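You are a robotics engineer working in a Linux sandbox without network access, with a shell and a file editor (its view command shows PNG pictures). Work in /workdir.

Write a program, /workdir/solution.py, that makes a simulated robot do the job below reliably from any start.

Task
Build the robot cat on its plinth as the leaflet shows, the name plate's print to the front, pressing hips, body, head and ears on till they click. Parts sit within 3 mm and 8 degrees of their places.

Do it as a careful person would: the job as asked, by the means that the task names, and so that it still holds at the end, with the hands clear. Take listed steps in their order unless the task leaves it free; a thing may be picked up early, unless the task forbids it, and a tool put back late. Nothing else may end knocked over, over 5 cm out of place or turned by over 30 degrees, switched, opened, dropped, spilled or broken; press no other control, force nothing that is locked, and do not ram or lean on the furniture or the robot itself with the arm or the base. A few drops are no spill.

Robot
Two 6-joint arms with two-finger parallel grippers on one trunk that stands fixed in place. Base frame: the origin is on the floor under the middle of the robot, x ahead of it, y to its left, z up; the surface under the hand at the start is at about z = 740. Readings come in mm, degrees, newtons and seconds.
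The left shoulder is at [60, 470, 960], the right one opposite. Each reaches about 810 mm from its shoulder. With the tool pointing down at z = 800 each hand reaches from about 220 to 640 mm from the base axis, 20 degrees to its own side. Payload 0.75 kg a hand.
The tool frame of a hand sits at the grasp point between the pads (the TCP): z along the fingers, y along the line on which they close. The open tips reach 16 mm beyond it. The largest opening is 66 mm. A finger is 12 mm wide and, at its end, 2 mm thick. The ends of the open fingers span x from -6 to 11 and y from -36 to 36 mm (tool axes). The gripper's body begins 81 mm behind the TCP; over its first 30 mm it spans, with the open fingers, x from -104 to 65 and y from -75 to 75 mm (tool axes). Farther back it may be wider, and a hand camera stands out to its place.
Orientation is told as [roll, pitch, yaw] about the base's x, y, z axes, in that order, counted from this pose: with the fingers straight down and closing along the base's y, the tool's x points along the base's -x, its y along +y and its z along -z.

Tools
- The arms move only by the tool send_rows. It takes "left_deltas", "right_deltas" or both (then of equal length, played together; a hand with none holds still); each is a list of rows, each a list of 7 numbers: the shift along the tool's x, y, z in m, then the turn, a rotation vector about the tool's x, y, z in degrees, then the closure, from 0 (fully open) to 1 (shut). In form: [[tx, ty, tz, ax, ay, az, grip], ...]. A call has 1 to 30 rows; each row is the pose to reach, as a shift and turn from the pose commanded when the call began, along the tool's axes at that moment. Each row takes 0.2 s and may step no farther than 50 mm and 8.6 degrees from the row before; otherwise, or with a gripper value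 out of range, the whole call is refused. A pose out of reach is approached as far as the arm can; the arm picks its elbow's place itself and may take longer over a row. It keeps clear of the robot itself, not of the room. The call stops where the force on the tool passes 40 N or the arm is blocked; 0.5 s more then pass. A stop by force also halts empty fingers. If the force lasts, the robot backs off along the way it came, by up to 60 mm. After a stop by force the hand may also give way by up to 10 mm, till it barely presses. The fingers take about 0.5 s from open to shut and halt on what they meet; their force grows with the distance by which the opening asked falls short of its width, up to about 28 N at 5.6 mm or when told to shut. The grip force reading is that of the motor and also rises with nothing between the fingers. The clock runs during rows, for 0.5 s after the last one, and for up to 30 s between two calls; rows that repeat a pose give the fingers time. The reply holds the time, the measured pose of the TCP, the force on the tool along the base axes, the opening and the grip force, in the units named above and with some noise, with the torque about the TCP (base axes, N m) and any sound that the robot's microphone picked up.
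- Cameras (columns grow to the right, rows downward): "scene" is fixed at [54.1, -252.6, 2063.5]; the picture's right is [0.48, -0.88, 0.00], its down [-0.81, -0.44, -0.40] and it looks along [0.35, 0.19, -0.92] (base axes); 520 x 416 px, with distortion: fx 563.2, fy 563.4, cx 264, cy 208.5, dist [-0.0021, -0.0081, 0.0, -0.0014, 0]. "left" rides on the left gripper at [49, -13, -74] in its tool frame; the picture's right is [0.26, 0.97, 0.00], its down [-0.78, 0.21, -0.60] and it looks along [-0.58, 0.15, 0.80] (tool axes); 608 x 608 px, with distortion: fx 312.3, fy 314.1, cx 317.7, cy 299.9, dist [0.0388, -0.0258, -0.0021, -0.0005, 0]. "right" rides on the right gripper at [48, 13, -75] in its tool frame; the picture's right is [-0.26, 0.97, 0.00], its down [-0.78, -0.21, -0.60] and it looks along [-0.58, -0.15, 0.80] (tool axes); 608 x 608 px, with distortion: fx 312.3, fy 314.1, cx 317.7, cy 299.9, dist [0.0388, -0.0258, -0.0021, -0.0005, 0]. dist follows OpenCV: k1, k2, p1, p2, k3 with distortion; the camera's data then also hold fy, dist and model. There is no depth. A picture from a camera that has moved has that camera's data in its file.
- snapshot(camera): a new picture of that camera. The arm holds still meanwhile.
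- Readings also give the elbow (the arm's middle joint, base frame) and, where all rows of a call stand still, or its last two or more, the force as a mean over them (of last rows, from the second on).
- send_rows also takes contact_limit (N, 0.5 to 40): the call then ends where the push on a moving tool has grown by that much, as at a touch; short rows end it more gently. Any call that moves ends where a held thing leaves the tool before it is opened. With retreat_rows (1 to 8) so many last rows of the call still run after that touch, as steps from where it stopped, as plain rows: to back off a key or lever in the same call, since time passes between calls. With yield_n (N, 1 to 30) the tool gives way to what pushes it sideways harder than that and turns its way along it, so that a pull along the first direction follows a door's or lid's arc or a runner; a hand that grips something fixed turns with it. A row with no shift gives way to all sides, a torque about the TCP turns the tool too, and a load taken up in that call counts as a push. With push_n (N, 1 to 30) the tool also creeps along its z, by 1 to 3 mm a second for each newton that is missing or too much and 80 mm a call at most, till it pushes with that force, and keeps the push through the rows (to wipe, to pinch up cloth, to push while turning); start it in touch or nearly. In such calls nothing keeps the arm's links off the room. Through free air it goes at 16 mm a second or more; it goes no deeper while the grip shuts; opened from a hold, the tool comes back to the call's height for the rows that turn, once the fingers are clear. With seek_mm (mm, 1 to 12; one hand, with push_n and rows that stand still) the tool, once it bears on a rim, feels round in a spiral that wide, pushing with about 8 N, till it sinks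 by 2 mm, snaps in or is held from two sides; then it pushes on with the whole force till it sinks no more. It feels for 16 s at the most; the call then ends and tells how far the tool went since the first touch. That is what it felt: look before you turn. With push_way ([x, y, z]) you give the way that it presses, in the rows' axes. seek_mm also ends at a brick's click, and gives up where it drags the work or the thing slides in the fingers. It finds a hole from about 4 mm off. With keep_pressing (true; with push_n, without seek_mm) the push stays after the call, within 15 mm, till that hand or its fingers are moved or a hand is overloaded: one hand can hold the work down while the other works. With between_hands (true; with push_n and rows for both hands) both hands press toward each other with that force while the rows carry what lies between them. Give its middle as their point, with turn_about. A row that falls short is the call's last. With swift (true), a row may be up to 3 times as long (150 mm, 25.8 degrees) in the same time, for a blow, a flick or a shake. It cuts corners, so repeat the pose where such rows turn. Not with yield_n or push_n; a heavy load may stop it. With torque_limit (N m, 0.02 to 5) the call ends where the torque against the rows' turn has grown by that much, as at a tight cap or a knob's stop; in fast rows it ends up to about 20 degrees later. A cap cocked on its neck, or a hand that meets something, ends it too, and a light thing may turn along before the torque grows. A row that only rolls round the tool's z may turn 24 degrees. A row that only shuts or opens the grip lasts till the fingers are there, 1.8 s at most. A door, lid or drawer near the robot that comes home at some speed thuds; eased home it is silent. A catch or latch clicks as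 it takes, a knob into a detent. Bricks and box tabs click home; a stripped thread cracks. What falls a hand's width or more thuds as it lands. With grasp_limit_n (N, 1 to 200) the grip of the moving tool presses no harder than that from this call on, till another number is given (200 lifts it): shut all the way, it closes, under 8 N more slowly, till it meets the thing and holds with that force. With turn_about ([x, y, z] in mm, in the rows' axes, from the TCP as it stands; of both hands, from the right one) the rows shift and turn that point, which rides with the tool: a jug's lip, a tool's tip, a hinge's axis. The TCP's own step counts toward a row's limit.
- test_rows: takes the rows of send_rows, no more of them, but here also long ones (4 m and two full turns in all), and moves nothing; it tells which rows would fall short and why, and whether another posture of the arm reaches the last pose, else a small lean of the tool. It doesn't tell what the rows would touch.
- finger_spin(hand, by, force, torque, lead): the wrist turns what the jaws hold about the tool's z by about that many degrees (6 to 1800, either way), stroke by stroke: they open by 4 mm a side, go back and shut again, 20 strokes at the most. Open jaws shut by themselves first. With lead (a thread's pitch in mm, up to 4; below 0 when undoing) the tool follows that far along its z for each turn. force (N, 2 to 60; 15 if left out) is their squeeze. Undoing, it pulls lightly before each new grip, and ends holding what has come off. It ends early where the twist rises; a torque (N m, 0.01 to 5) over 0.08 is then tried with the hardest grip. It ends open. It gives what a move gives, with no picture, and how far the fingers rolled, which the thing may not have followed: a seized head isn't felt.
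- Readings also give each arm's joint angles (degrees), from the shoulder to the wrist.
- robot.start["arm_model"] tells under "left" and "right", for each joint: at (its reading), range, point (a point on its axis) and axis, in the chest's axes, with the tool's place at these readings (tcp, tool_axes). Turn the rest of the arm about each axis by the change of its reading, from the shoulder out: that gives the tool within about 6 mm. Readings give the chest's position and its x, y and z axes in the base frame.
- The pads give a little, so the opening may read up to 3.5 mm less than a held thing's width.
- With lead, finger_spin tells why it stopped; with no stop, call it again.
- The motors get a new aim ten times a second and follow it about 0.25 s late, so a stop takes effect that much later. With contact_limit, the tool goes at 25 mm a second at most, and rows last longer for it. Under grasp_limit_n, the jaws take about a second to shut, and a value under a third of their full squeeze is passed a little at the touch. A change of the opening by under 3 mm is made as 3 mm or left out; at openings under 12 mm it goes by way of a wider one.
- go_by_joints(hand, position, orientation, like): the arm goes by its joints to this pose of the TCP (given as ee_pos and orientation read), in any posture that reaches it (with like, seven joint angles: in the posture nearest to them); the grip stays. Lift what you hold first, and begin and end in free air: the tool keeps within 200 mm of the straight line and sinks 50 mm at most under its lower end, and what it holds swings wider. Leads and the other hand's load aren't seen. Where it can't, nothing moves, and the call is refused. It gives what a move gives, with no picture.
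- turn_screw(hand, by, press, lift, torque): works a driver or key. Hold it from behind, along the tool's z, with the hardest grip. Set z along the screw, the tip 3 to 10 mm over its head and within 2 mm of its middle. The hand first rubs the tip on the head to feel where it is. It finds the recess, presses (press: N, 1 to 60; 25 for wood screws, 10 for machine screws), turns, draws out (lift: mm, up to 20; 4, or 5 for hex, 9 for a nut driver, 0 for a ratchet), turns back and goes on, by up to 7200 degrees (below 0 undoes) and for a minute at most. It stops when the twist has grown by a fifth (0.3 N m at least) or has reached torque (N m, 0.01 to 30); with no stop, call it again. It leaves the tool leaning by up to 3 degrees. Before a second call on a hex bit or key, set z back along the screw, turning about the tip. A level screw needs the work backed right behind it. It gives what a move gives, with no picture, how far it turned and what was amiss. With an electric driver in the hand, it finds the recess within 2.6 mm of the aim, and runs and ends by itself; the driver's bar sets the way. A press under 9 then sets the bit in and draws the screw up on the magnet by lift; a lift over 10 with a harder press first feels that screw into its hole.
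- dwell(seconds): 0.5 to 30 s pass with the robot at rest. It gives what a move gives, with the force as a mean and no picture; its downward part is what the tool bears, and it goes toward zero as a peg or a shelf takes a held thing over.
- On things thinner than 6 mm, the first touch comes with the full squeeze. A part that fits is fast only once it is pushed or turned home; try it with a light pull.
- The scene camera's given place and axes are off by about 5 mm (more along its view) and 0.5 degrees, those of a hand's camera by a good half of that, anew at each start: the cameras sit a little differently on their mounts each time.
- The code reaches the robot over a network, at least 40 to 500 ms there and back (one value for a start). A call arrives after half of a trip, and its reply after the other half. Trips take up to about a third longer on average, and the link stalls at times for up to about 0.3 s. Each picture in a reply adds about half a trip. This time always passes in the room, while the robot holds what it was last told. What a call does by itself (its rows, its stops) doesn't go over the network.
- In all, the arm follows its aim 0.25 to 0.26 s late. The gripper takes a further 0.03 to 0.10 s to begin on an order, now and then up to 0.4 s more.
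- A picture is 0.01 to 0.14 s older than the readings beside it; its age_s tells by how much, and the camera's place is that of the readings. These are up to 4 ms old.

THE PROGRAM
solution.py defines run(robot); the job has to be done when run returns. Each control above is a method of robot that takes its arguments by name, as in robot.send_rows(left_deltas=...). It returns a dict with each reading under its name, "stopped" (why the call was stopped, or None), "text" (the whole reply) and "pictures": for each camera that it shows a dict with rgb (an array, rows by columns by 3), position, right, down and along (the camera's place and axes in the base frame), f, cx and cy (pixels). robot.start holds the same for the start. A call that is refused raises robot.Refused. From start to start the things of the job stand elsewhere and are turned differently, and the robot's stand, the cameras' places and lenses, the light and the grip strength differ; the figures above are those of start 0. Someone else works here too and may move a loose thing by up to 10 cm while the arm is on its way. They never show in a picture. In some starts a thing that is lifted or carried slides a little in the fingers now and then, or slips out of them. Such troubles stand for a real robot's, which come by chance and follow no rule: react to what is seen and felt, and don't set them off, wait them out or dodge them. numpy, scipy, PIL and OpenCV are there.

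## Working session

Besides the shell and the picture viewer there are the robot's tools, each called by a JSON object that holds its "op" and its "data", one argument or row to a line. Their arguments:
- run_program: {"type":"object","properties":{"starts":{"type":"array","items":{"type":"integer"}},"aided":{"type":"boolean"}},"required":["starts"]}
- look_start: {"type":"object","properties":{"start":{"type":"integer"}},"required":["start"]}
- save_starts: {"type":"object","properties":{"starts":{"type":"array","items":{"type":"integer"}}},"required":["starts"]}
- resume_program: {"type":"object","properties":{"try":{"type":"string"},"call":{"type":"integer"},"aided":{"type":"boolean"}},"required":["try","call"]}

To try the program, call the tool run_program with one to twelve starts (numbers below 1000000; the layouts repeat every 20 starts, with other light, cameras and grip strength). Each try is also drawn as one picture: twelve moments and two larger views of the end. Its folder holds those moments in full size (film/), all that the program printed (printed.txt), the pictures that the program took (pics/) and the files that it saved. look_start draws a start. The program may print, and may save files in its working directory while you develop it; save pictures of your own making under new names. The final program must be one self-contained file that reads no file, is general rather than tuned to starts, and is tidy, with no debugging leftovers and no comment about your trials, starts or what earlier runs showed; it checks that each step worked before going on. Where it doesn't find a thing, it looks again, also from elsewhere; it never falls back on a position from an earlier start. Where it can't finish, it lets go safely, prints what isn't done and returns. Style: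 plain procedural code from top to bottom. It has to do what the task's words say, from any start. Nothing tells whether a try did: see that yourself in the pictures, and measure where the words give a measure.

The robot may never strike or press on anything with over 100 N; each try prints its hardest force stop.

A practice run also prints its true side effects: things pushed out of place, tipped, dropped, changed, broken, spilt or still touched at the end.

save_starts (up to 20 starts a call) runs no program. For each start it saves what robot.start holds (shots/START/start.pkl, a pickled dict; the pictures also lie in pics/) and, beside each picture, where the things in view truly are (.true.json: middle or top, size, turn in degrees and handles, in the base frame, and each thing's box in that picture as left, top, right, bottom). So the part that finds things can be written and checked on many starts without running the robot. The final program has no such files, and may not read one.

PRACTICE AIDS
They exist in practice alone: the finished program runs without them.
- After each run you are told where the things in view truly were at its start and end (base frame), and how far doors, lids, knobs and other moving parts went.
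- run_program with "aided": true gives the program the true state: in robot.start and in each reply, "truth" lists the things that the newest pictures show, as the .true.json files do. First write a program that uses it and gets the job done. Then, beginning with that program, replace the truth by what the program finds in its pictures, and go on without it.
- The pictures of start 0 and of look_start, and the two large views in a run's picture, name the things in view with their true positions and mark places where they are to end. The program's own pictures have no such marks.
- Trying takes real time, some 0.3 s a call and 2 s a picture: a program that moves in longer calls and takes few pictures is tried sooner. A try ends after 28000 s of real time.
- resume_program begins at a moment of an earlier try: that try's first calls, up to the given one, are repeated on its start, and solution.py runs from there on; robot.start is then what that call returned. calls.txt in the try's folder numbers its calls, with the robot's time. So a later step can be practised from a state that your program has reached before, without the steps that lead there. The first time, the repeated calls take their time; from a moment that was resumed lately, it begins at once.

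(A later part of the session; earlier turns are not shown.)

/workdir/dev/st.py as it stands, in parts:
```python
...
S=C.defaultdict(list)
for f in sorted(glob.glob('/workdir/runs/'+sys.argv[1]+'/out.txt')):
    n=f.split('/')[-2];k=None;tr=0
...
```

{"op": "run_program", "data": {
  "starts": [1000,1001,1002,1003,1004,1005,1006,1007,1008,1009]
}}

```text
start 1000: the program ran to its end; ended at 836 s after 452 calls; force stops 0; side effects: none; picture: runs/018_start1000/film.png
truly, at the start (base frame, mm): weighted plinth middle [554.0, -67.0, 781.0], turned -77.0 degrees; robot boot middle [406.0, 36.0, 751.0], turned -63.0 degrees; ribbed leg middle [438.0, -41.0, 753.0], turned -96.0 degrees; robot arm middle [577.0, 193.0, 768.0], turned 76.0 degrees; robot boot middle [401.0, -186.0, 751.0], turned -61.0 degrees; ribbed leg middle [573.0, -239.0, 753.0], turned -86.0 degrees; robot arm middle [515.0, -211.0, 768.0], turned -110.0 degrees; cat tail middle [359.0, -304.0, 774.0], turned -50.0 degrees; bell collar middle [600.0, -382.0, 745.0], turned -109.0 degrees; name plate middle [419.0, 197.0, 749.0], turned -83.0 degrees; hip block middle [645.0, 86.0, 758.0], turned -96.0 degrees; robot body middle [652.0, 222.0, 783.0], turned -91.0 degrees; cat head middle [688.0, -319.0, 771.0], turned -125.0 degrees; cat ear middle [365.0, 99.0, 757.0], turned -69.0 degrees; cat ear middle [534.0, -298.0, 757.0], turned -67.0 degrees
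truly, at the end (base frame, mm): weighted plinth middle [389.0, 2.0, 781.0], turned -91.0 degrees; robot boot middle [388.0, 24.0, 773.0], turned -91.0 degrees; ribbed leg middle [396.0, -21.0, 797.0], turned -79.0 degrees; robot arm middle [398.0, 46.0, 862.0], turned 89.0 degrees; robot boot middle [386.0, -21.0, 773.0], turned -91.0 degrees; ribbed leg middle [398.0, 23.0, 797.0], turned -32.0 degrees; robot arm middle [396.0, -43.0, 862.0], turned -91.0 degrees; cat tail middle [440.0, 0.0, 852.0], turned -91.0 degrees; bell collar middle [393.0, 2.0, 899.0], turned -91.0 degrees; name plate middle [340.0, 3.0, 771.0], turned -92.0 degrees; hip block middle [412.0, 1.0, 828.0], turned -91.0 degrees; robot body middle [397.0, 1.0, 875.0], turned -91.0 degrees; cat head middle [397.0, 1.0, 936.0], turned -92.0 degrees; cat ear middle [398.0, 21.0, 976.0], turned -92.0 degrees; cat ear middle [396.0, -19.0, 975.0], turned -92.0 degrees
The cat is built.

start 1001: the program ran to its end; ended at 780 s after 511 calls; force stops 0; side effects: none; picture: runs/018_start1001/film.png
truly, at the start (base frame, mm): weighted plinth middle [615.0, -105.0, 781.0], turned -63.0 degrees; robot boot middle [465.0, -51.0, 751.0], turned -90.0 degrees; ribbed leg middle [564.0, 46.0, 753.0], turned -105.0 degrees; robot arm middle [465.0, 43.0, 768.0], turned 61.0 degrees; robot boot middle [498.0, -251.0, 751.0], turned -53.0 degrees; ribbed leg middle [608.0, -236.0, 753.0], turned -88.0 degrees; robot arm middle [584.0, -312.0, 768.0], turned -88.0 degrees; cat tail middle [423.0, -353.0, 774.0], turned -90.0 degrees; bell collar middle [687.0, -396.0, 745.0], turned -76.0 degrees; name plate middle [418.0, 238.0, 749.0], turned -122.0 degrees; hip block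 middle [694.0, 89.0, 758.0], turned -86.0 degrees; robot body middle [565.0, 234.0, 783.0], turned -75.0 degrees; cat head middle [684.0, -285.0, 771.0], turned -110.0 degrees; cat ear middle [340.0, 50.0, 757.0], turned -122.0 degrees; cat ear middle [440.0, -218.0, 757.0], turned -79.0 degrees
truly, at the end (base frame, mm): weighted plinth middle [377.0, 0.0, 781.0], turned -91.0 degrees; robot boot middle [375.0, 22.0, 773.0], turned -91.0 degrees; ribbed leg middle [385.0, 22.0, 797.0], turned 72.0 degrees; robot arm middle [385.0, 44.0, 862.0], turned 90.0 degrees; robot boot middle [374.0, -22.0, 773.0], turned -91.0 degrees; ribbed leg middle [384.0, -22.0, 797.0], turned -47.0 degrees; robot arm middle [385.0, -45.0, 862.0], turned -90.0 degrees; cat tail middle [428.0, -1.0, 852.0], turned -90.0 degrees; bell collar middle [381.0, -1.0, 899.0], turned -90.0 degrees; name plate middle [328.0, 0.0, 771.0], turned -91.0 degrees; hip block middle [400.0, -1.0, 828.0], turned -90.0 degrees; robot body middle [385.0, -1.0, 875.0], turned -90.0 degrees; cat head middle [385.0, -1.0, 936.0], turned -91.0 degrees; cat ear middle [385.0, 19.0, 976.0], turned -91.0 degrees; cat ear middle [385.0, -21.0, 975.0], turned -91.0 degrees
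The cat is built.

start 1002: the program ran to its end; ended at 759 s after 492 calls; force stops 0; side effects: none; picture: runs/018_start1002/film.png
truly, at the start (base frame, mm): weighted plinth middle [574.0, -42.0, 781.0], turned -94.0 degrees; robot boot middle [396.0, 69.0, 751.0], turned -102.0 degrees; ribbed leg middle [651.0, 67.0, 753.0], turned -107.0 degrees; robot arm middle [564.0, 168.0, 768.0], turned 66.0 degrees; robot boot middle [438.0, -133.0, 751.0], turned -82.0 degrees; ribbed leg middle [568.0, -177.0, 753.0], turned -56.0 degrees; robot arm middle [512.0, -262.0, 768.0], turned -71.0 degrees; cat tail middle [564.0, -290.0, 774.0], turned -41.0 degrees; bell collar middle [569.0, -373.0, 745.0], turned -92.0 degrees; name plate middle [423.0, 156.0, 749.0], turned -85.0 degrees; hip block middle [642.0, 161.0, 758.0], turned -86.0 degrees; robot body middle [643.0, 276.0, 783.0], turned -76.0 degrees; cat head middle [673.0, -257.0, 771.0], turned -130.0 degrees; cat ear middle [495.0, 207.0, 757.0], turned -103.0 degrees; cat ear middle [417.0, -289.0, 757.0], turned -86.0 degrees
truly, at the end (base frame, mm): weighted plinth middle [387.0, -2.0, 781.0], turned -91.0 degrees; robot boot middle [386.0, 21.0, 773.0], turned -91.0 degrees; ribbed leg middle [395.0, 21.0, 797.0], turned -167.0 degrees; robot arm middle [396.0, 43.0, 862.0], turned 89.0 degrees; robot boot middle [385.0, -24.0, 773.0], turned -91.0 degrees; ribbed leg middle [394.0, -24.0, 797.0], turned -32.0 degrees; robot arm middle [394.0, -46.0, 862.0], turned -91.0 degrees; cat tail middle [439.0, -3.0, 852.0], turned -91.0 degrees; bell collar middle [391.0, -1.0, 899.0], turned -91.0 degrees; name plate middle [338.0, -1.0, 771.0], turned -91.0 degrees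; hip block middle [410.0, -2.0, 828.0], turned -91.0 degrees; robot body middle [395.0, -2.0, 875.0], turned -91.0 degrees; cat head middle [395.0, -2.0, 936.0], turned -91.0 degrees; cat ear middle [396.0, 18.0, 976.0], turned -91.0 degrees; cat ear middle [395.0, -22.0, 975.0], turned -91.0 degrees
Setback: the collar is not where it was
The cat is built.

start 1003: the program ran to its end; ended at 801 s after 511 calls; force stops 0; side effects: none; picture: runs/018_start1003/film.png
truly, at the start (base frame, mm): weighted plinth middle [612.0, -62.0, 781.0], turned -56.0 degrees; robot boot middle [457.0, 49.0, 751.0], turned -68.0 degrees; ribbed leg middle [447.0, -28.0, 753.0], turned -92.0 degrees; robot arm middle [544.0, 142.0, 768.0], turned 93.0 degrees; robot boot middle [453.0, -119.0, 751.0], turned -94.0 degrees; ribbed leg middle [528.0, -231.0, 753.0], turned -114.0 degrees; robot arm middle [465.0, -229.0, 768.0], turned -86.0 degrees; cat tail middle [417.0, -328.0, 774.0], turned -73.0 degrees; bell collar middle [580.0, -380.0, 745.0], turned -106.0 degrees; name plate middle [482.0, 256.0, 749.0], turned -96.0 degrees; hip block middle [659.0, 97.0, 758.0], turned -80.0 degrees; robot body middle [544.0, 242.0, 783.0], turned -77.0 degrees; cat head middle [674.0, -337.0, 771.0], turned -71.0 degrees; cat ear middle [404.0, 112.0, 757.0], turned -114.0 degrees; cat ear middle [385.0, -225.0, 757.0], turned -106.0 degrees
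truly, at the end (base frame, mm): weighted plinth middle [386.0, 4.0, 781.0], turned -89.0 degrees; robot boot middle [384.0, 26.0, 773.0], turned -90.0 degrees; ribbed leg middle [393.0, 26.0, 797.0], turned -68.0 degrees; robot arm middle [393.0, 48.0, 862.0], turned 91.0 degrees; robot boot middle [384.0, -18.0, 773.0], turned -89.0 degrees; ribbed leg middle [394.0, -18.0, 797.0], turned -78.0 degrees; robot arm middle [394.0, -41.0, 862.0], turned -89.0 degrees; cat tail middle [437.0, 4.0, 852.0], turned -89.0 degrees; bell collar middle [390.0, 4.0, 899.0], turned -89.0 degrees; name plate middle [337.0, 3.0, 771.0], turned -89.0 degrees; hip block middle [409.0, 4.0, 828.0], turned -89.0 degrees; robot body middle [394.0, 4.0, 875.0], turned -89.0 degrees; cat head middle [394.0, 4.0, 936.0], turned -89.0 degrees; cat ear middle [393.0, 23.0, 976.0], turned -89.0 degrees; cat ear middle [394.0, -17.0, 975.0], turned -90.0 degrees
The cat is built.

start 1004: the program ran to its end; ended at 716 s after 406 calls; force stops 0; side effects: none; picture: runs/018_start1004/film.png
truly, at the start (base frame, mm): weighted plinth middle [584.0, -60.0, 781.0], turned -69.0 degrees; robot boot middle [416.0, 15.0, 751.0], turned -86.0 degrees; ribbed leg middle [511.0, 104.0, 753.0], turned -89.0 degrees; robot arm middle [525.0, 150.0, 768.0], turned 88.0 degrees; robot boot middle [377.0, -181.0, 751.0], turned -125.0 degrees; ribbed leg middle [533.0, -208.0, 753.0], turned -82.0 degrees; robot arm middle [473.0, -237.0, 768.0], turned -65.0 degrees; cat tail middle [367.0, -382.0, 774.0], turned -51.0 degrees; bell collar middle [631.0, -383.0, 745.0], turned -96.0 degrees; name plate middle [370.0, 227.0, 749.0], turned -62.0 degrees; hip block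 middle [671.0, 121.0, 758.0], turned -95.0 degrees; robot body middle [576.0, 260.0, 783.0], turned -60.0 degrees; cat head middle [672.0, -268.0, 771.0], turned -68.0 degrees; cat ear middle [395.0, 157.0, 757.0], turned -61.0 degrees; cat ear middle [510.0, -298.0, 757.0], turned -121.0 degrees
truly, at the end (base frame, mm): weighted plinth middle [399.0, -9.0, 781.0], turned -91.0 degrees; robot boot middle [397.0, 14.0, 773.0], turned -91.0 degrees; ribbed leg middle [408.0, 14.0, 797.0], turned -62.0 degrees; robot arm middle [407.0, 35.0, 862.0], turned 90.0 degrees; robot boot middle [397.0, -31.0, 773.0], turned -90.0 degrees; ribbed leg middle [407.0, -31.0, 797.0], turned -51.0 degrees; robot arm middle [407.0, -53.0, 862.0], turned -91.0 degrees; cat tail middle [451.0, -9.0, 852.0], turned -91.0 degrees; bell collar middle [403.0, -9.0, 899.0], turned -90.0 degrees; name plate middle [350.0, -8.0, 771.0], turned -90.0 degrees; hip block middle [422.0, -9.0, 828.0], turned -91.0 degrees; robot body middle [407.0, -9.0, 875.0], turned -90.0 degrees; cat head middle [407.0, -9.0, 936.0], turned -90.0 degrees; cat ear middle [407.0, 11.0, 976.0], turned -90.0 degrees; cat ear middle [407.0, -29.0, 975.0], turned -90.0 degrees
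The cat is built.

start 1005: the program ran to its end; ended at 710 s after 444 calls; force stops 0; side effects: none; picture: runs/018_start1005/film.png
truly, at the start (base frame, mm): weighted plinth middle [595.0, -58.0, 781.0], turned -112.0 degrees; robot boot middle [459.0, -19.0, 751.0], turned -89.0 degrees; ribbed leg middle [453.0, 62.0, 753.0], turned -81.0 degrees; robot arm middle [568.0, 172.0, 768.0], turned 118.0 degrees; robot boot middle [415.0, -212.0, 751.0], turned -117.0 degrees; ribbed leg middle [505.0, -235.0, 753.0], turned -54.0 degrees; robot arm middle [626.0, -316.0, 768.0], turned -87.0 degrees; cat tail middle [438.0, -326.0, 774.0], turned -96.0 degrees; bell collar middle [579.0, -409.0, 745.0], turned -70.0 degrees; name plate middle [538.0, 261.0, 749.0], turned -109.0 degrees; hip block middle [678.0, 119.0, 758.0], turned -81.0 degrees; robot body middle [647.0, 229.0, 783.0], turned -74.0 degrees; cat head middle [696.0, -328.0, 771.0], turned -99.0 degrees; cat ear middle [436.0, 121.0, 757.0], turned -85.0 degrees; cat ear middle [553.0, -301.0, 757.0], turned -83.0 degrees
truly, at the end (base frame, mm): weighted plinth middle [397.0, -8.0, 781.0], turned -91.0 degrees; robot boot middle [395.0, -30.0, 773.0], turned -91.0 degrees; ribbed leg middle [405.0, 14.0, 797.0], turned -87.0 degrees; robot arm middle [405.0, 36.0, 862.0], turned 89.0 degrees; robot boot middle [395.0, 13.0, 773.0], turned -91.0 degrees; ribbed leg middle [404.0, -31.0, 797.0], turned -14.0 degrees; robot arm middle [404.0, -53.0, 862.0], turned -91.0 degrees; cat tail middle [448.0, -9.0, 852.0], turned -91.0 degrees; bell collar middle [400.0, -8.0, 899.0], turned -91.0 degrees; name plate middle [348.0, -8.0, 771.0], turned -90.0 degrees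; hip block middle [420.0, -9.0, 828.0], turned -91.0 degrees; robot body middle [405.0, -8.0, 875.0], turned -91.0 degrees; cat head middle [405.0, -9.0, 936.0], turned -91.0 degrees; cat ear middle [405.0, 11.0, 976.0], turned -92.0 degrees; cat ear middle [404.0, -29.0, 975.0], turned -91.0 degrees
The cat is built.

start 1006: the program ran to its end; ended at 887 s after 481 calls; force stops 0; side effects: none; picture: runs/018_start1006/film.png
truly, at the start (base frame, mm): weighted plinth middle [575.0, -65.0, 781.0], turned -80.0 degrees; robot boot middle [472.0, 83.0, 751.0], turned -71.0 degrees; ribbed leg middle [561.0, 55.0, 753.0], turned -127.0 degrees; robot arm middle [564.0, 168.0, 768.0], turned 107.0 degrees; robot boot middle [475.0, -257.0, 751.0], turned -85.0 degrees; ribbed leg middle [558.0, -245.0, 753.0], turned -112.0 degrees; robot arm middle [546.0, -302.0, 768.0], turned -84.0 degrees; cat tail middle [402.0, -284.0, 774.0], turned -47.0 degrees; bell collar middle [548.0, -423.0, 745.0], turned -99.0 degrees; name plate middle [392.0, 135.0, 749.0], turned -83.0 degrees; hip block middle [646.0, 105.0, 758.0], turned -71.0 degrees; robot body middle [639.0, 255.0, 783.0], turned -89.0 degrees; cat head middle [693.0, -309.0, 771.0], turned -64.0 degrees; cat ear middle [357.0, 37.0, 757.0], turned -116.0 degrees; cat ear middle [344.0, -210.0, 757.0], turned -127.0 degrees
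truly, at the end (base frame, mm): weighted plinth middle [388.0, -5.0, 781.0], turned -91.0 degrees; robot boot middle [387.0, 17.0, 773.0], turned -91.0 degrees; ribbed leg middle [396.0, 17.0, 797.0], turned -120.0 degrees; robot arm middle [398.0, 39.0, 862.0], turned 88.0 degrees; robot boot middle [385.0, -27.0, 773.0], turned -91.0 degrees; ribbed leg middle [395.0, -28.0, 797.0], turned -90.0 degrees; robot arm middle [395.0, -49.0, 862.0], turned -92.0 degrees; cat tail middle [439.0, -6.0, 852.0], turned -91.0 degrees; bell collar middle [391.0, -5.0, 899.0], turned -92.0 degrees; name plate middle [339.0, -4.0, 771.0], turned -92.0 degrees; hip block middle [411.0, -5.0, 828.0], turned -91.0 degrees; robot body middle [396.0, -5.0, 875.0], turned -92.0 degrees; cat head middle [396.0, -5.0, 936.0], turned -92.0 degrees; cat ear middle [397.0, 15.0, 976.0], turned -92.0 degrees; cat ear middle [395.0, -25.0, 975.0], turned -92.0 degrees
The cat is built.

start 1007: the program ran to its end; ended at 883 s after 492 calls; force stops 0; side effects: none; picture: runs/018_start1007/film.png
truly, at the start (base frame, mm): weighted plinth middle [581.0, -126.0, 781.0], turned -90.0 degrees; robot boot middle [384.0, -20.0, 751.0], turned -95.0 degrees; ribbed leg middle [473.0, 41.0, 753.0], turned -108.0 degrees; robot arm middle [518.0, 93.0, 768.0], turned 73.0 degrees; robot boot middle [429.0, -122.0, 751.0], turned -96.0 degrees; ribbed leg middle [483.0, -255.0, 753.0], turned -93.0 degrees; robot arm middle [519.0, -318.0, 768.0], turned -103.0 degrees; cat tail middle [442.0, -297.0, 774.0], turned -78.0 degrees; bell collar middle [606.0, -389.0, 745.0], turned -104.0 degrees; name plate middle [365.0, 158.0, 749.0], turned -88.0 degrees;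 hip block middle [637.0, 54.0, 758.0], turned -80.0 degrees; robot body middle [646.0, 280.0, 783.0], turned -99.0 degrees; cat head middle [640.0, -265.0, 771.0], turned -63.0 degrees; cat ear middle [563.0, 203.0, 757.0], turned -128.0 degrees; cat ear middle [356.0, -276.0, 757.0], turned -117.0 degrees
truly, at the end (base frame, mm): weighted plinth middle [382.0, 3.0, 781.0], turned -90.0 degrees; robot boot middle [380.0, -19.0, 773.0], turned -90.0 degrees; ribbed leg middle [390.0, 24.0, 797.0], turned -120.0 degrees; robot arm middle [390.0, 47.0, 862.0], turned 90.0 degrees; robot boot middle [380.0, 25.0, 773.0], turned -90.0 degrees; ribbed leg middle [391.0, -20.0, 797.0], turned -49.0 degrees; robot arm middle [390.0, -41.0, 862.0], turned -90.0 degrees; cat tail middle [434.0, 3.0, 852.0], turned -90.0 degrees; bell collar middle [386.0, 3.0, 899.0], turned -90.0 degrees; name plate middle [333.0, 2.0, 771.0], turned -90.0 degrees; hip block middle [405.0, 3.0, 828.0], turned -90.0 degrees; robot body middle [390.0, 3.0, 875.0], turned -90.0 degrees; cat head middle [390.0, 3.0, 936.0], turned -90.0 degrees; cat ear middle [390.0, 22.0, 976.0], turned -90.0 degrees; cat ear middle [390.0, -18.0, 975.0], turned -90.0 degrees
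The cat is built.

start 1008: the program ran to its end; ended at 893 s after 515 calls; force stops 0; side effects: none; picture: runs/018_start1008/film.png
truly, at the start (base frame, mm): weighted plinth middle [604.0, -71.0, 781.0], turned -73.0 degrees; robot boot middle [399.0, 65.0, 751.0], turned -133.0 degrees; ribbed leg middle [480.0, 5.0, 753.0], turned -109.0 degrees; robot arm middle [521.0, 153.0, 768.0], turned 91.0 degrees; robot boot middle [437.0, -233.0, 751.0], turned -120.0 degrees; ribbed leg middle [476.0, -111.0, 753.0], turned -108.0 degrees; robot arm middle [511.0, -264.0, 768.0], turned -123.0 degrees; cat tail middle [412.0, -335.0, 774.0], turned -46.0 degrees; bell collar middle [656.0, -394.0, 745.0], turned -44.0 degrees; name plate middle [512.0, 266.0, 749.0], turned -107.0 degrees; hip block middle [662.0, 91.0, 758.0], turned -91.0 degrees; robot body middle [584.0, 235.0, 783.0], turned -103.0 degrees; cat head middle [655.0, -237.0, 771.0], turned -80.0 degrees; cat ear middle [423.0, 176.0, 757.0], turned -85.0 degrees; cat ear middle [567.0, -341.0, 757.0], turned -94.0 degrees
truly, at the end (base frame, mm): weighted plinth middle [388.0, -3.0, 781.0], turned -91.0 degrees; robot boot middle [386.0, 19.0, 773.0], turned -91.0 degrees; ribbed leg middle [397.0, 19.0, 797.0], turned -85.0 degrees; robot arm middle [397.0, 41.0, 862.0], turned 89.0 degrees; robot boot middle [385.0, -25.0, 773.0], turned -91.0 degrees; ribbed leg middle [396.0, -26.0, 797.0], turned -78.0 degrees; robot arm middle [395.0, -48.0, 862.0], turned -91.0 degrees; cat tail middle [439.0, -5.0, 852.0], turned -91.0 degrees; bell collar middle [392.0, -4.0, 899.0], turned -91.0 degrees; name plate middle [339.0, -3.0, 771.0], turned -91.0 degrees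; hip block middle [411.0, -4.0, 828.0], turned -91.0 degrees; robot body middle [396.0, -3.0, 875.0], turned -91.0 degrees; cat head middle [396.0, -4.0, 936.0], turned -92.0 degrees; cat ear middle [397.0, 16.0, 976.0], turned -92.0 degrees; cat ear middle [395.0, -24.0, 975.0], turned -92.0 degrees
Setback: the boot has slid in the fingers
The cat is built.

start 1009: the program ran to its end; ended at 1138 s after 586 calls; force stops 0; side effects: none; picture: runs/018_start1009/film.png
truly, at the start (base frame, mm): weighted plinth middle [579.0, -79.0, 781.0], turned -123.0 degrees; robot boot middle [504.0, 81.0, 751.0], turned -94.0 degrees; ribbed leg middle [428.0, -34.0, 753.0], turned -112.0 degrees; robot arm middle [589.0, 121.0, 768.0], turned 103.0 degrees; robot boot middle [369.0, -148.0, 751.0], turned -89.0 degrees; ribbed leg middle [601.0, -222.0, 753.0], turned -102.0 degrees; robot arm middle [470.0, -229.0, 768.0], turned -121.0 degrees; cat tail middle [567.0, -358.0, 774.0], turned -52.0 degrees; bell collar middle [580.0, -289.0, 745.0], turned -80.0 degrees; name plate middle [361.0, 123.0, 749.0], turned -126.0 degrees; hip block middle [675.0, 140.0, 758.0], turned -105.0 degrees; robot body middle [572.0, 250.0, 783.0], turned -115.0 degrees; cat head middle [685.0, -241.0, 771.0], turned -78.0 degrees; cat ear middle [434.0, 175.0, 757.0], turned -96.0 degrees; cat ear middle [462.0, -277.0, 757.0], turned -75.0 degrees
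truly, at the end (base frame, mm): weighted plinth middle [393.0, -6.0, 781.0], turned -91.0 degrees; robot boot middle [392.0, 16.0, 773.0], turned -91.0 degrees; ribbed leg middle [400.0, -29.0, 797.0], turned -120.0 degrees; robot arm middle [401.0, 38.0, 862.0], turned 89.0 degrees; robot boot middle [390.0, -28.0, 773.0], turned -91.0 degrees; ribbed leg middle [401.0, 15.0, 797.0], turned -72.0 degrees; robot arm middle [400.0, -51.0, 862.0], turned -91.0 degrees; cat tail middle [445.0, -7.0, 852.0], turned -91.0 degrees; bell collar middle [397.0, -6.0, 899.0], turned -91.0 degrees; name plate middle [344.0, -5.0, 771.0], turned -91.0 degrees; hip block middle [416.0, -7.0, 828.0], turned -91.0 degrees; robot body middle [401.0, -6.0, 875.0], turned -91.0 degrees; cat head middle [401.0, -7.0, 936.0], turned -92.0 degrees; cat ear middle [402.0, 13.0, 976.0], turned -92.0 degrees; cat ear middle [400.0, -27.0, 975.0], turned -92.0 degrees
Setback: the head has slipped out of the fingers
Setback: the head has slipped out of the fingers
The cat is built.
```

```bash
cd /workdir; cp solution.py /tmp/solution_018.py; python - <<'EOF'
import glob,cv2,numpy as np,os
fs=sorted(glob.glob('runs/018_start1009/pics/*.png'),key=lambda f:int(os.path.basename(f).split('_')[0]))
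print(len(fs),[os.path.basename(f)[:-4] for f in fs[-65:]])
ims=[]
for f in fs[-62:-12]:
    im=cv2.imread(f);im=im if 'scene' in f else im[::-1,::-1]
    im=cv2.resize(im,(192,192),interpolation=cv2.INTER_AREA);cv2.putText(im,os.path.basename(f)[:-4],(2,12),0,.45,(0,255,255),1);ims.append(im)
cv2.imwrite('view/b.png',np.vstack([np.hstack(ims[i:i+10]) for i in range(0,50,10)]))
EOF
```

```text
152 ['366_right', '371_right', '373_right', '380_right', '392_right', '395_scene', '396_right', '401_right', '403_right', '411_right', '414_scene', '415_right', '420_right', '429_scene', '432_left', '434_left', '436_left', '438_left', '442_right', '444_right', '446_right', '449_right', '451_right', '453_right', '455_right', '457_right', '462_scene', '463_right', '477_scene', '479_left', '482_left', '484_left', '486_left', '491_right', '493_right', '495_right', '497_right', '500_right', '503_right', '505_right', '507_right', '513_scene', '514_right', '518_right', '521_right', '527_right', '531_scene', '532_right', '538_right', '541_right', '558_right', '563_scene', '564_left', '570_left', '572_left', '579_left', '589_left', '593_scene', '594_right', '600_right', '602_right', '613_right', '618_left', '624_right', '627_right']
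```

View /workdir/view/b.png

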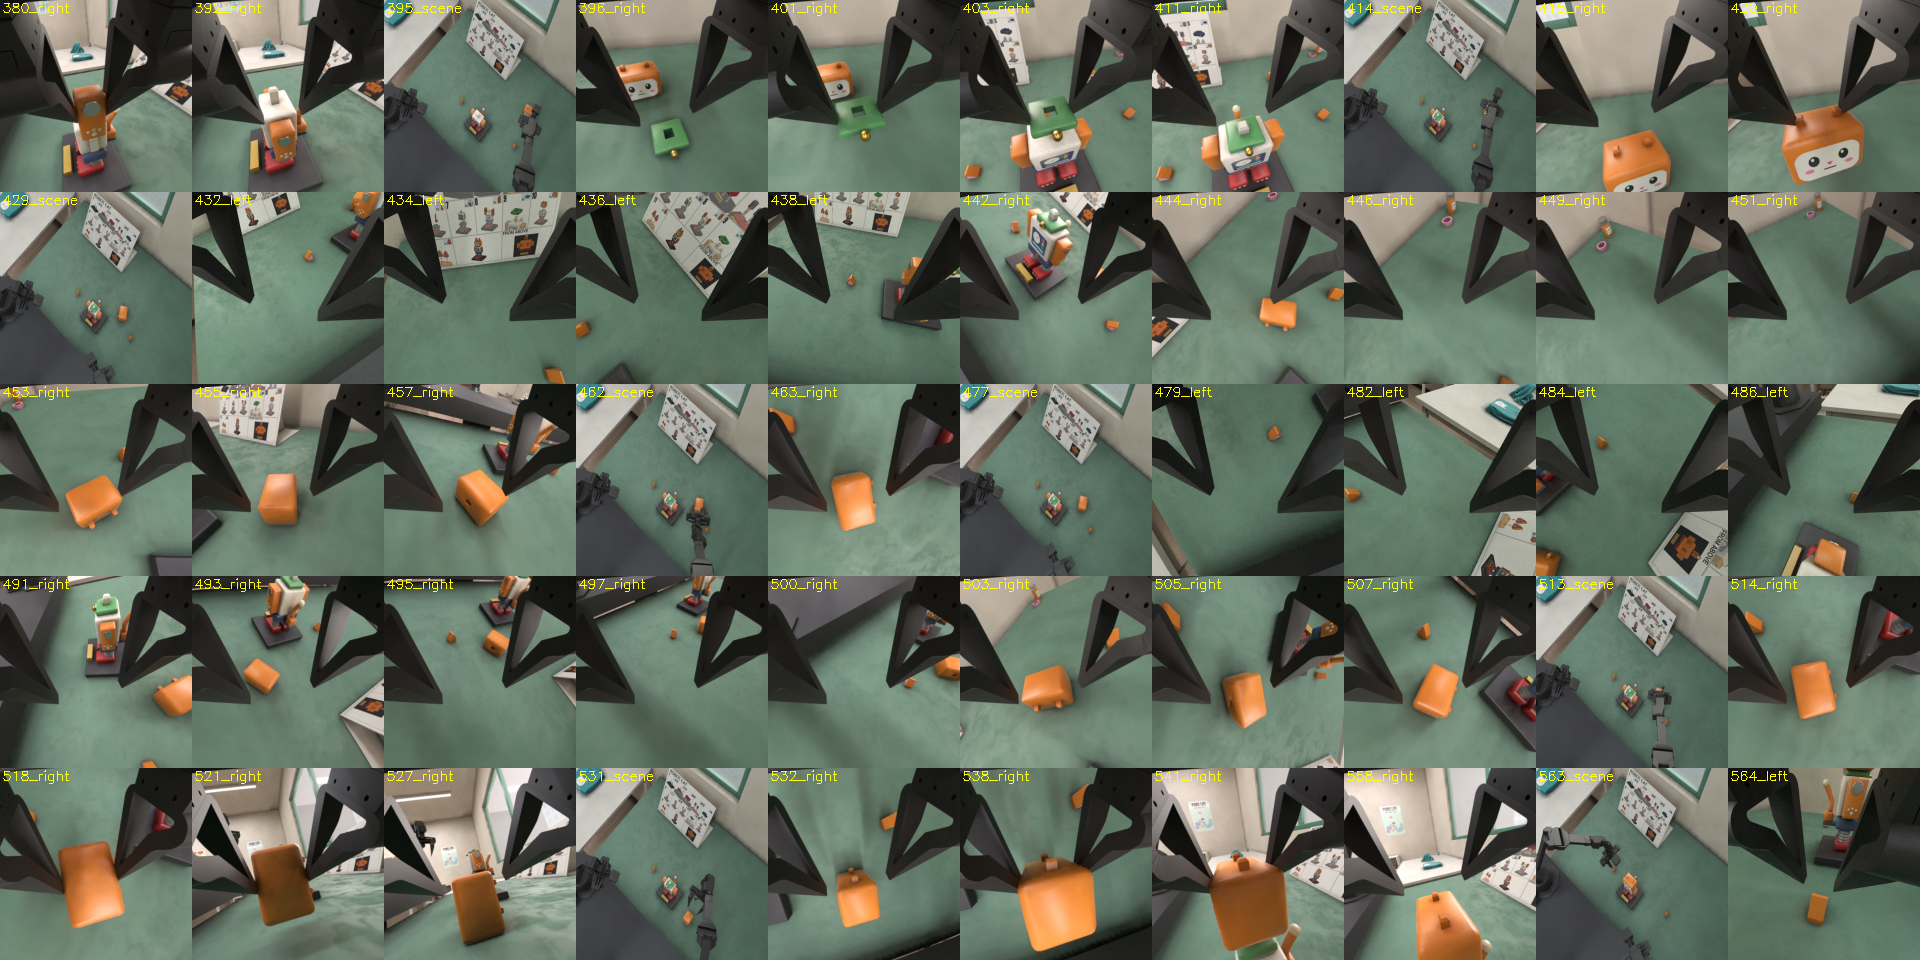

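```bash
cd /workdir; cmp solution.py /tmp/solution_018.py; grep -H "TAKE head" runs/01[147]_*/out.txt | sed 's|runs/||; s|/out.txt||' | cut -c1-80; echo; grep -h -E "SLID|left the tool" runs/01[147]_*/out.txt | cut -c1-140; grep -h -B6 "left the tool" runs/01*_*/out.txt | grep -E "held|shut" | cut -c1-120; sed -n 425,445p runs/018_start1009/calls.txt
```

```text
011_start12: 859.6 TAKE head right 48.0 [20, 20] 15.0 True
011_start38: 674.6 TAKE head right 52.0 [30, 30] 3.7 True
011_start4: 677.8 TAKE head right 48.0 [20, 20] 15.1 True
011_start40: 577.7 TAKE head right 52.0 [30, 30] 3.6 True
011_start43: 622.5 TAKE head right 48.0 [20, 20] 15.0 True
011_start45: 558.3 TAKE head right 48.0 [20, 20] 15.1 True
011_start46: 868.9 TAKE head right 48.0 [20, 20] 15.5 True
011_start48: 651.0 TAKE head right 48.0 [20, 20] 15.2 True
014_start57: 768.3 TAKE head right 52.0 [20, 20] 0 True
014_start61: 831.0 TAKE head right 52.0 [40, 40] 0 True
014_start62: 628.3 TAKE head right 52.0 [20, 20] 0 True
014_start67: 653.6 TAKE head right 48.0 [10, 10] 0 False
014_start67: 736.1 TAKE head right 52.0 [10, 10] 0 True
014_start69: 791.3 TAKE head right 48.0 [30, 30] 0 True
014_start71: 746.8 TAKE head right 48.0 [30, 30] 0 True
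014_start73: 819.9 TAKE head right 52.0 [30, 30] 0 True
014_start74: 660.8 TAKE head right 52.0 [40, 40] 0 True
014_start76: 521.0 TAKE head right 48.0 [40, 40] 0 True
014_start79: 618.3 TAKE head right 48.0 [40, 40] 0 False
014_start79: 646.4 TAKE head right 52.0 [10, 10] 0 True
017_start80: 904.5 TAKE head right 52.0 [20, 20] 0 True
017_start84: 781.5 TAKE head right 48.0 [20, 20] 0 True
017_start84: 867.1 TAKE head right 48.0 [20, 20] 0 True
017_start85: 923.2 TAKE head right 48.0 [20, 20] 0 True
017_start86: 906.9 TAKE head right 48.0 [20, 20] 0 True
017_start88: 916.5 TAKE head right 48.0 [20, 20] 0 True
017_start90:1248.0 TAKE head right 52.0 [20, 20] 0 True
017_start92: 910.0 TAKE head right 48.0 [20, 20] 0 True
017_start95:1048.2 TAKE head right 48.0 [20, 20] 0 True
017_start98:1093.4 TAKE head right 52.0 [30, 30] 0 True
017_start98:1181.3 TAKE head right 52.0 [10, 10] 0 True

 624.9 held arm [-5.12  0.24 -5.61 -0.01 -7.81  0.61] [  0.37   0.94 160.    27.3 ] SLID pic 109
 641.0 held arm [-13.95   0.32  -3.86  -0.99 -20.01  -2.17] [  0.38   0.5  111.    27.  ] SLID pic 110
 761.3 held arm [ 1.88  0.25  6.65 -0.7   4.2   0.15] [ 0.7  1.  81.  27.3] SLID pic 131
 767.9 held arm [-3.48 -0.61 -5.25  0.67 -6.04  0.01] [ 0.8   0.94 81.   27.3 ] SLID pic 132
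 555.5 held body [ 0.89  0.21  4.89 -0.17  0.09 -0.04] [  0.67   0.86 231.    11.3 ] SLID pic 82
 775.4 held ear [-0.93 -0.09  0.93 -0.74 -0.54 -0.65] [ 0.76  1.   78.   17.6 ] SLID pic 111
 926.0 held ear [ 4.06  0.63  1.29 -0.32 27.36 -1.15] [ 0.77  0.88 86.   17.6 ] SLID pic 164
1024.7 held ear [-0.88 -0.08  0.98 -0.26  0.01 -0.1 ] [ 0.74  1.   78.   17.6 ] SLID pic 184
 490.4 held tail [-0.37 -0.15  0.75  0.19 -0.28  0.76] [  0.67 244.    20.8 ] SLID pic 82
 673.0    ! send_rows stopped in row 11 (right hand): the held thing left the tool; the commanded pose is now the measured one []
 710.4 held ear [-0.1   0.21  0.73 -0.26  0.96  0.05] [ 0.64 80.   17.6 ] SLID pic 117
 703.3    ! send_rows stopped in row 6 (left hand): the held thing left the tool; the commanded pose is now the measured one []
 895.7    ! send_rows stopped in row 5 (left hand): the held thing left the tool; the commanded pose is now the measured one []
 753.9 held leg [ -17.32    0.1     4.44   -6.62 -164.8    -1.56] [ 0.55 82.   23.1 ] SLID pic 118
 402.8 held boot [ -17.69    0.27  -16.21   -1.12 -105.44    0.6 ] [ 0.39 54.    7.8 ] SLID pic 63
 418.5    ! send_rows stopped in row 3 (right hand): the held thing left the tool; the commanded pose is now the measure
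 666.9 shut [-0.15 -0.22 -2.08 -0.14  0.19  0.02] gap 47.2 of 48.0
 668.8 held head [-0.25  0.17 -0.01 -0.03  0.19 -0.11] [  0.93 435.    47.2 ]  pic 108
 673.0    ! send_rows stopped in row 11 (right hand): the held thing left the tool; the commanded pose is now the measur
 701.1 shut [-0.49  0.58 -0.65 -0.01  0.06 -0.08] gap 47.2 of 48.0
 703.3    ! send_rows stopped in row 6 (left hand): the held thing left the tool; the commanded pose is now the measured
 890.7 shut [ 0.9  -0.04  0.39  0.1  -0.09  0.14] gap 47.2 of 48.0
 892.7 held body [-0.44  0.43 -0.53 -0.22 -0.34  0.07] [  0.86 373.    47.2 ]  pic 135
 895.7    ! send_rows stopped in row 5 (left hand): the held thing left the tool; the commanded pose is now the measured
425 790.0 s send_rows
426 791.1 s send_rows
427 792.3 s send_rows
428 794.0 s send_rows
429 796.8 s send_rows
430 797.8 s go_by_joints
431 799.5 s send_rows
432 801.2 s send_rows
433 802.8 s send_rows
434 803.9 s go_by_joints
435 805.0 s go_by_joints
436 810.3 s send_rows
437 812.5 s send_rows
438 813.0 s snapshot
439 816.4 s send_rows
440 816.9 s snapshot
441 822.6 s send_rows
442 824.2 s send_rows
443 824.8 s snapshot
444 827.4 s send_rows
445 827.9 s snapshot
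```

```bash
cd /workdir && ls && ls src dev && cmp solution.py /tmp/solution_018.py && echo same && wc -l src/*.py solution.py && cat src/d_parts.py
```

```text
dev
pics
runs
shots
solution.py
src
src_bak1
src_bak2
src_bak3
start0
view
dev:
again.py
base0.py
build.py
cal.pkl
cal0.py
cal1.py
cal2.py
cal3.py
col.py
crop.py
drop.py
ed.py
ex1.py
ex2.py
ex3.py
ex4.py
ex5.py
ex6.py
ex7.py
fing.py
first.py
fric.py
geo.py
held.py
kin.py
lay.py
lay2.py
layouts.json
leaf.py
lib.py
lint.py
par.json
path0.py
pics.py
raw.py
rec.py
resume.py
resume.txt
right.py
src_old
st.py
surv.py
t.py
t2.py
t3.py

src:
a_head.py
b_arm.py
c_solids.py
d_parts.py
e_vision.py
f_robot.py
g_paths.py
h_finding.py
h_looking.py
i_plan.py
j_carry.py
k_fetch.py
l_build.py
z_run.py
same
    83 src/a_head.py
    37 src/b_arm.py
   110 src/c_solids.py
   132 src/d_parts.py
   210 src/e_vision.py
   196 src/f_robot.py
   139 src/g_paths.py
   403 src/h_finding.py
   132 src/h_looking.py
   142 src/i_plan.py
   121 src/j_carry.py
    85 src/k_fetch.py
   142 src/l_build.py
    62 src/z_run.py
  1966 solution.py
  3960 total
# ---------------------------------------------------------------- the kit and the gripper

FRONT = (0, -1, 0)
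INNER_EAR = np.array([[x, -9, z] for x, z in ((-9, 3.2), (9, 3.2), (9, 10), (0, 27.6), (-9, 10))])
MODELS = {
    "plinth": make_model(
        [(DARK, block(0, 0, 2, 150, 128, 20, 3)), (DARK, block(0, 0, 0, 120, 100, 2)),
         (DARK, block(0, -49, 22, 40, 6, 8))] + [(STEEL, peg(x, 8, 22, 8, 8, 61, 1.3, 2.4)) for x in (-22, 22)]),
    "head": make_model(
        [(ORANGE, block(0, 0, 0, 76, 52, 54, 7.3))] + [(ORANGE, peg(x, 0, 54, 8, 8, 9, 1.5, 2.3)) for x in (-20, 20)],
        [(FRONT, loop(1, [0, -26, 25.7], 60.2, 38.2, 11.4)), (-UP, loop(2, [0, 0, 0], 12.6, 12.6))]
        + [(FRONT, circle(1, [x, -26, 30], 10.3)) for x in (-13.8, 13.8)]),
    "hips": make_model(
        [(BLUE, block(0, 0, 0, 78, 44, 22, 4.1)), (BLUE, peg(0, 0, 22, 24, 12, 14, 2, 3)),
         (BLUE, block(0, 34, 0, 22, 36, 7, 2)), (BLUE, peg(0, 40, 7, 8, 8, 14, 1.5, 2.4)),
         (STEEL, np.vstack([circle(1, [0, y, 11], 11.5) for y in (-22, -23.5)]))]),
    "boot": make_model(
        [(RED, block(0, 0, 0, 36, 52, 22, 5.2))] + [(WHITE, ball(x, -23.5, 10, 4)) for x in (-9, 0, 9)],
        [(UP, loop(2, [0, 10, 22], 8.6, 8.6)), (-UP, loop(2, [0, 10, 0], 8.6, 8.6))]),
    "collar": make_model(
        [(GREEN, block(0, 0, 0, 44, 40, 10, 3)), (STEEL, ball(0, -23.5, 5, 4.8))],
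        [(UP, loop(2, [0, 0, 10], 12.6, 12.6)), (-UP, loop(2, [0, 0, 0], 12.6, 12.6))]),
    "plate": make_model(
        [(BRASS, block(0, 0, 0, 56, 16, 17.8))],
        [(FRONT, loop(1, [-8.6, -8, 8.4], 11.3, 9.3)), (FRONT, loop(1, [7.1, -8, 8.4], 13.8, 9.3)),
         (-UP, loop(2, [0, 0, 0], 40.6, 6.6))]),
    "arm": make_model(
        [(ORANGE, block(0, 0, 0, 22, 28, 56, 3)),
         (STEEL, np.vstack([circle(0, [x, 0, 43.7], 16) for x in (11, 11.9)]))],
        [((-1, 0, 0), loop(0, [-11, 0, 23.9], 5.6, 47.8))]),
    "tail": make_model(
        [(ORANGE, block(0, 0, 0, 22, 22, 20, 3.1)),
         (ORANGE, np.vstack([circle(2, [0, -2.6, z], 11) for z in (19, 40.8)])),
         (ORANGE, np.vstack([circle(2, [0, 0, 0], 1) * [11, 12.8, 1] + end
                             for end in ([0, -2.6, 40.8], [0, 13.4, 67.2])])),
         (WHITE, ball(0, 13.4, 67.2, 7))]),
    "ear": make_model(
        [(ORANGE, np.vstack([block(0, 0, 0, 26, 18, 10.2), block(0, 0, 1, 3.1, 18, 33)]))],
        [(FRONT, INNER_EAR)]),
    "body": make_model(
        [(WHITE, block(0, 0, 0, 66, 48, 62, 4.1)), (WHITE, peg(0, 0, 62, 12, 12, 24, 2, 3))]
        + [(WHITE, peg(x, 0, 16, 4, 12, 34, 1, 3)) for x in (-39, 39)],
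        [(FRONT, loop(1, [0, -24, 29.7], 46, 40, 5)), (FRONT, circle(1, [-7.8, -24, 34.2], 21.5)),
         (FRONT, loop(1, [0, -24, 16.7], 37, 5))]),
    "leg": make_model(
        [(GREY, np.vstack([circle(2, [0, 0, z], 25) for z in (0, 26)]))],
        [(UP, circle(2, [0, 0, 26], 12)), (-UP, circle(2, [0, 0, 0], 12))]),
}
# Prints, holes and trimmings that tell which way round a part lies: the way each faces, and its outline.
TRIMS = {
    "head": [(FRONT, loop(1, [0, -26, 25.7], 60.2, 38.2, 11.4))],
    "boot": [(UP, loop(2, [0, 10, 22], 8.6, 8.6)), (-UP, loop(2, [0, 10, 0], 8.6, 8.6)),
             (FRONT, loop(1, [0, -26.5, 10], 25, 7))],
    "collar": [(unit(FRONT + UP), ball(0, -24, 5, 4.2))],
    "plate": [(FRONT, loop(1, [0, -8, 8.4], 29, 9.5)), (-UP, loop(2, [0, 0, 0], 40.6, 6.6))],
    "arm": [((1, 0, 0), circle(0, [11.9, 0, 43.7], 16)), ((-1, 0, 0), loop(0, [-11, 0, 23.9], 5.6, 47.8))],
    "ear": [(FRONT, INNER_EAR)],
    "body": [(FRONT, loop(1, [0, -24, 29.7], 46, 40, 5))],
}
RESTS = {kind: rests(model)[:2 if kind == "leg" else None] for kind, model in MODELS.items()}

# The leaflet's steps: each part with its seat in the plinth's frame.
STEPS = [("plate", shift(0, -49, 22)), ("boot", shift(-22, -2, 22)), ("boot", shift(22, -2, 22)),
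         ("leg", shift(-22, 8, 44)), ("leg", shift(22, 8, 44)), ("hips", shift(0, 8, 70)), ("tail", shift(0, 48, 77)),
         ("body", shift(0, 8, 92)), ("arm", shift(-44.4, 8, 94) @ turn(2, 180)), ("arm", shift(44.4, 8, 94)),
         ("collar", shift(0, 8, 154)), ("head", shift(0, 8, 164)),
         ("ear", shift(-20, 8, 218)), ("ear", shift(20, 8, 218))]
# What each part goes onto, how far above its seat it meets that and where it hangs clear of it, and which parts click.
BEARER = dict(plate="plinth", boot="plinth", leg="plinth", hips="plinth", tail="hips", body="hips", arm="body",
              collar="body", head="body", ear="head")
DEPTH = dict(plate=9, boot=61, leg=39, hips=13, tail=14, body=14, arm=48, collar=24, head=14, ear=9)
HOVER = {kind: depth + (26 if kind == "arm" else 16) for kind, depth in DEPTH.items()}
CLICKS = ("hips", "body", "head", "ear")

# Where a part can be pinched: the point, the line along which the fingers close, the width there, and a cost.
WIDE, DEEP, HIGH = np.eye(3)
HOLDS = {
    "plinth": [((x, 8, 50), turn(2, yaw)[:3, 1], width, cost) for x in (-22, 22) for yaw, width, cost in
               ((0, 8, 0), (30, 11, 3), (-30, 11, 3), (60, 11, 4), (-60, 11, 4), (90, 8, 2))]
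    + [((0, 12, 42), WIDE, 52, 1)],
    "plate": [((0, 0, 10), DEEP, 16, 0), ((0, 0, 10), WIDE, 56, 3), ((0, 0, 9), HIGH, 18, 1)],
    "boot": [((0, 0, 12), DEEP, 52, 0), ((0, 6, 12), WIDE, 36, 0), ((0, -8, 11), HIGH, 22, 0)],
    "leg": [((0, 0, 14), DEEP, 25, 0), ((0, 0, 14), WIDE, 25, 0)],
    "hips": [((0, 0, 32), DEEP, 12, 0), ((0, 0, 32), WIDE, 24, 0), ((0, 0, 17), DEEP, 44, 0.5),
             ((-25, 0, 11), DEEP, 44, 4), ((25, 0, 11), DEEP, 44, 4), ((0, -14, 11), HIGH, 22, 4)],
    "tail": [((0, 0, 11), WIDE, 22, 0), ((0, 0, 11), DEEP, 22, 0), ((0, -2.6, 31), WIDE, 11, 2),
             ((0, -2.6, 31), DEEP, 11, 2)],
    "body": [((0, 0, 48), DEEP, 48, 0), ((0, 0, 34), DEEP, 48, 0.3), ((0, 0, 72), WIDE, 12, 1),
             ((0, 0, 72), DEEP, 12, 1), ((-20, 0, 31), HIGH, 62, 6), ((20, 0, 31), HIGH, 62, 6)],
    "arm": [((2, 0, 32), DEEP, 28, 0), ((2, 0, 44), DEEP, 28, 0.5), ((0, 0, 30), WIDE, 22, 1)],
    "collar": [((0, 0, 8), WIDE, 44, 0), ((-14, 0, 8), DEEP, 40, 2), ((14, 0, 8), DEEP, 40, 2),
               ((0, 0, 5), WIDE, 44, 2)],
    "head": [((0, 0, 36), DEEP, 52, 0), ((0, 0, 63), WIDE, 48, 3), ((0, 0, 27), DEEP, 52, 2),
             ((0, -17, 27), HIGH, 54, 2), ((0, 17, 27), HIGH, 54, 2)],
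    "ear": [((0, 0, 13), DEEP, 18, 0), ((0, 0, 9), WIDE, 26, 2)],
}

# One finger's cross sections from its tip on: z, the span in x, and the span outward from the gap.
FINGER = np.array([[16, -1.72, 8.24, 0, 1.8], [-30, -17.69, 17.55, 4.28, 21.56], [-50, -23, 28, 6, 25],
                   [-62, -23, 22, 7, 27], [-81, -23, 22, 7, 27]])
PAD = np.array([3.0, 0.0, 10.5])
WIDEST = 66.0
# Rail, hand camera, camera housing and wrist, as boxes in the tool's frame.
HOUSING = [((-28, -75, -111), (28, 75, -81)), ((20, -28, -105), (66, 28, -64)), ((-104, -25, -135), (-20, 25, -81)),
           ((-135, -25, -165), (-40, 25, -111)), ((-40, -40, -235), (40, 40, -111))]


def finger_points(sections, side, gap):
    return np.array([[x, side * (y + gap / 2), z] for z, *spans in sections for x in spans[:2] for y in spans[2:]])


def box_points(low, high, spacing):
    """A grid of points on the faces of a box."""
    lines = [np.linspace(a, b, int(np.ceil((b - a) / spacing)) + 1) for a, b in zip(low, high)]
    points = np.array(list(itertools.product(*lines)))
    return points[((points == low) | (points == high)).any(1)]


def gripper_probes():
    """Points of the shut gripper, the way each goes as it opens, and the room that each needs around it."""
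    heights = np.array([16, 10, 3, -5, -15, -27, -40, -52, -68])
    sections = np.array([np.interp(-heights, -FINGER[:, 0], column) for column in FINGER.T]).T
    rows = [[x, side * y, z, side / 2, (16 - z) / 30] for side in (-1, 1) for z, x0, x1, y0, y1 in sections
            for x in np.linspace(x0, x1, 2 + int((x1 - x0) / 13)) for y in (y0, y1)]
    rows += [[*point, 0, 4] for low, high in HOUSING for point in box_points(low, high, 30)]
    rows = np.array(rows)
    return rows[:, :3], rows[:, 3:4] * [0, 1, 0], rows[:, 4]


PROBES, PROBE_WAYS, PROBE_ROOM = gripper_probes()
```

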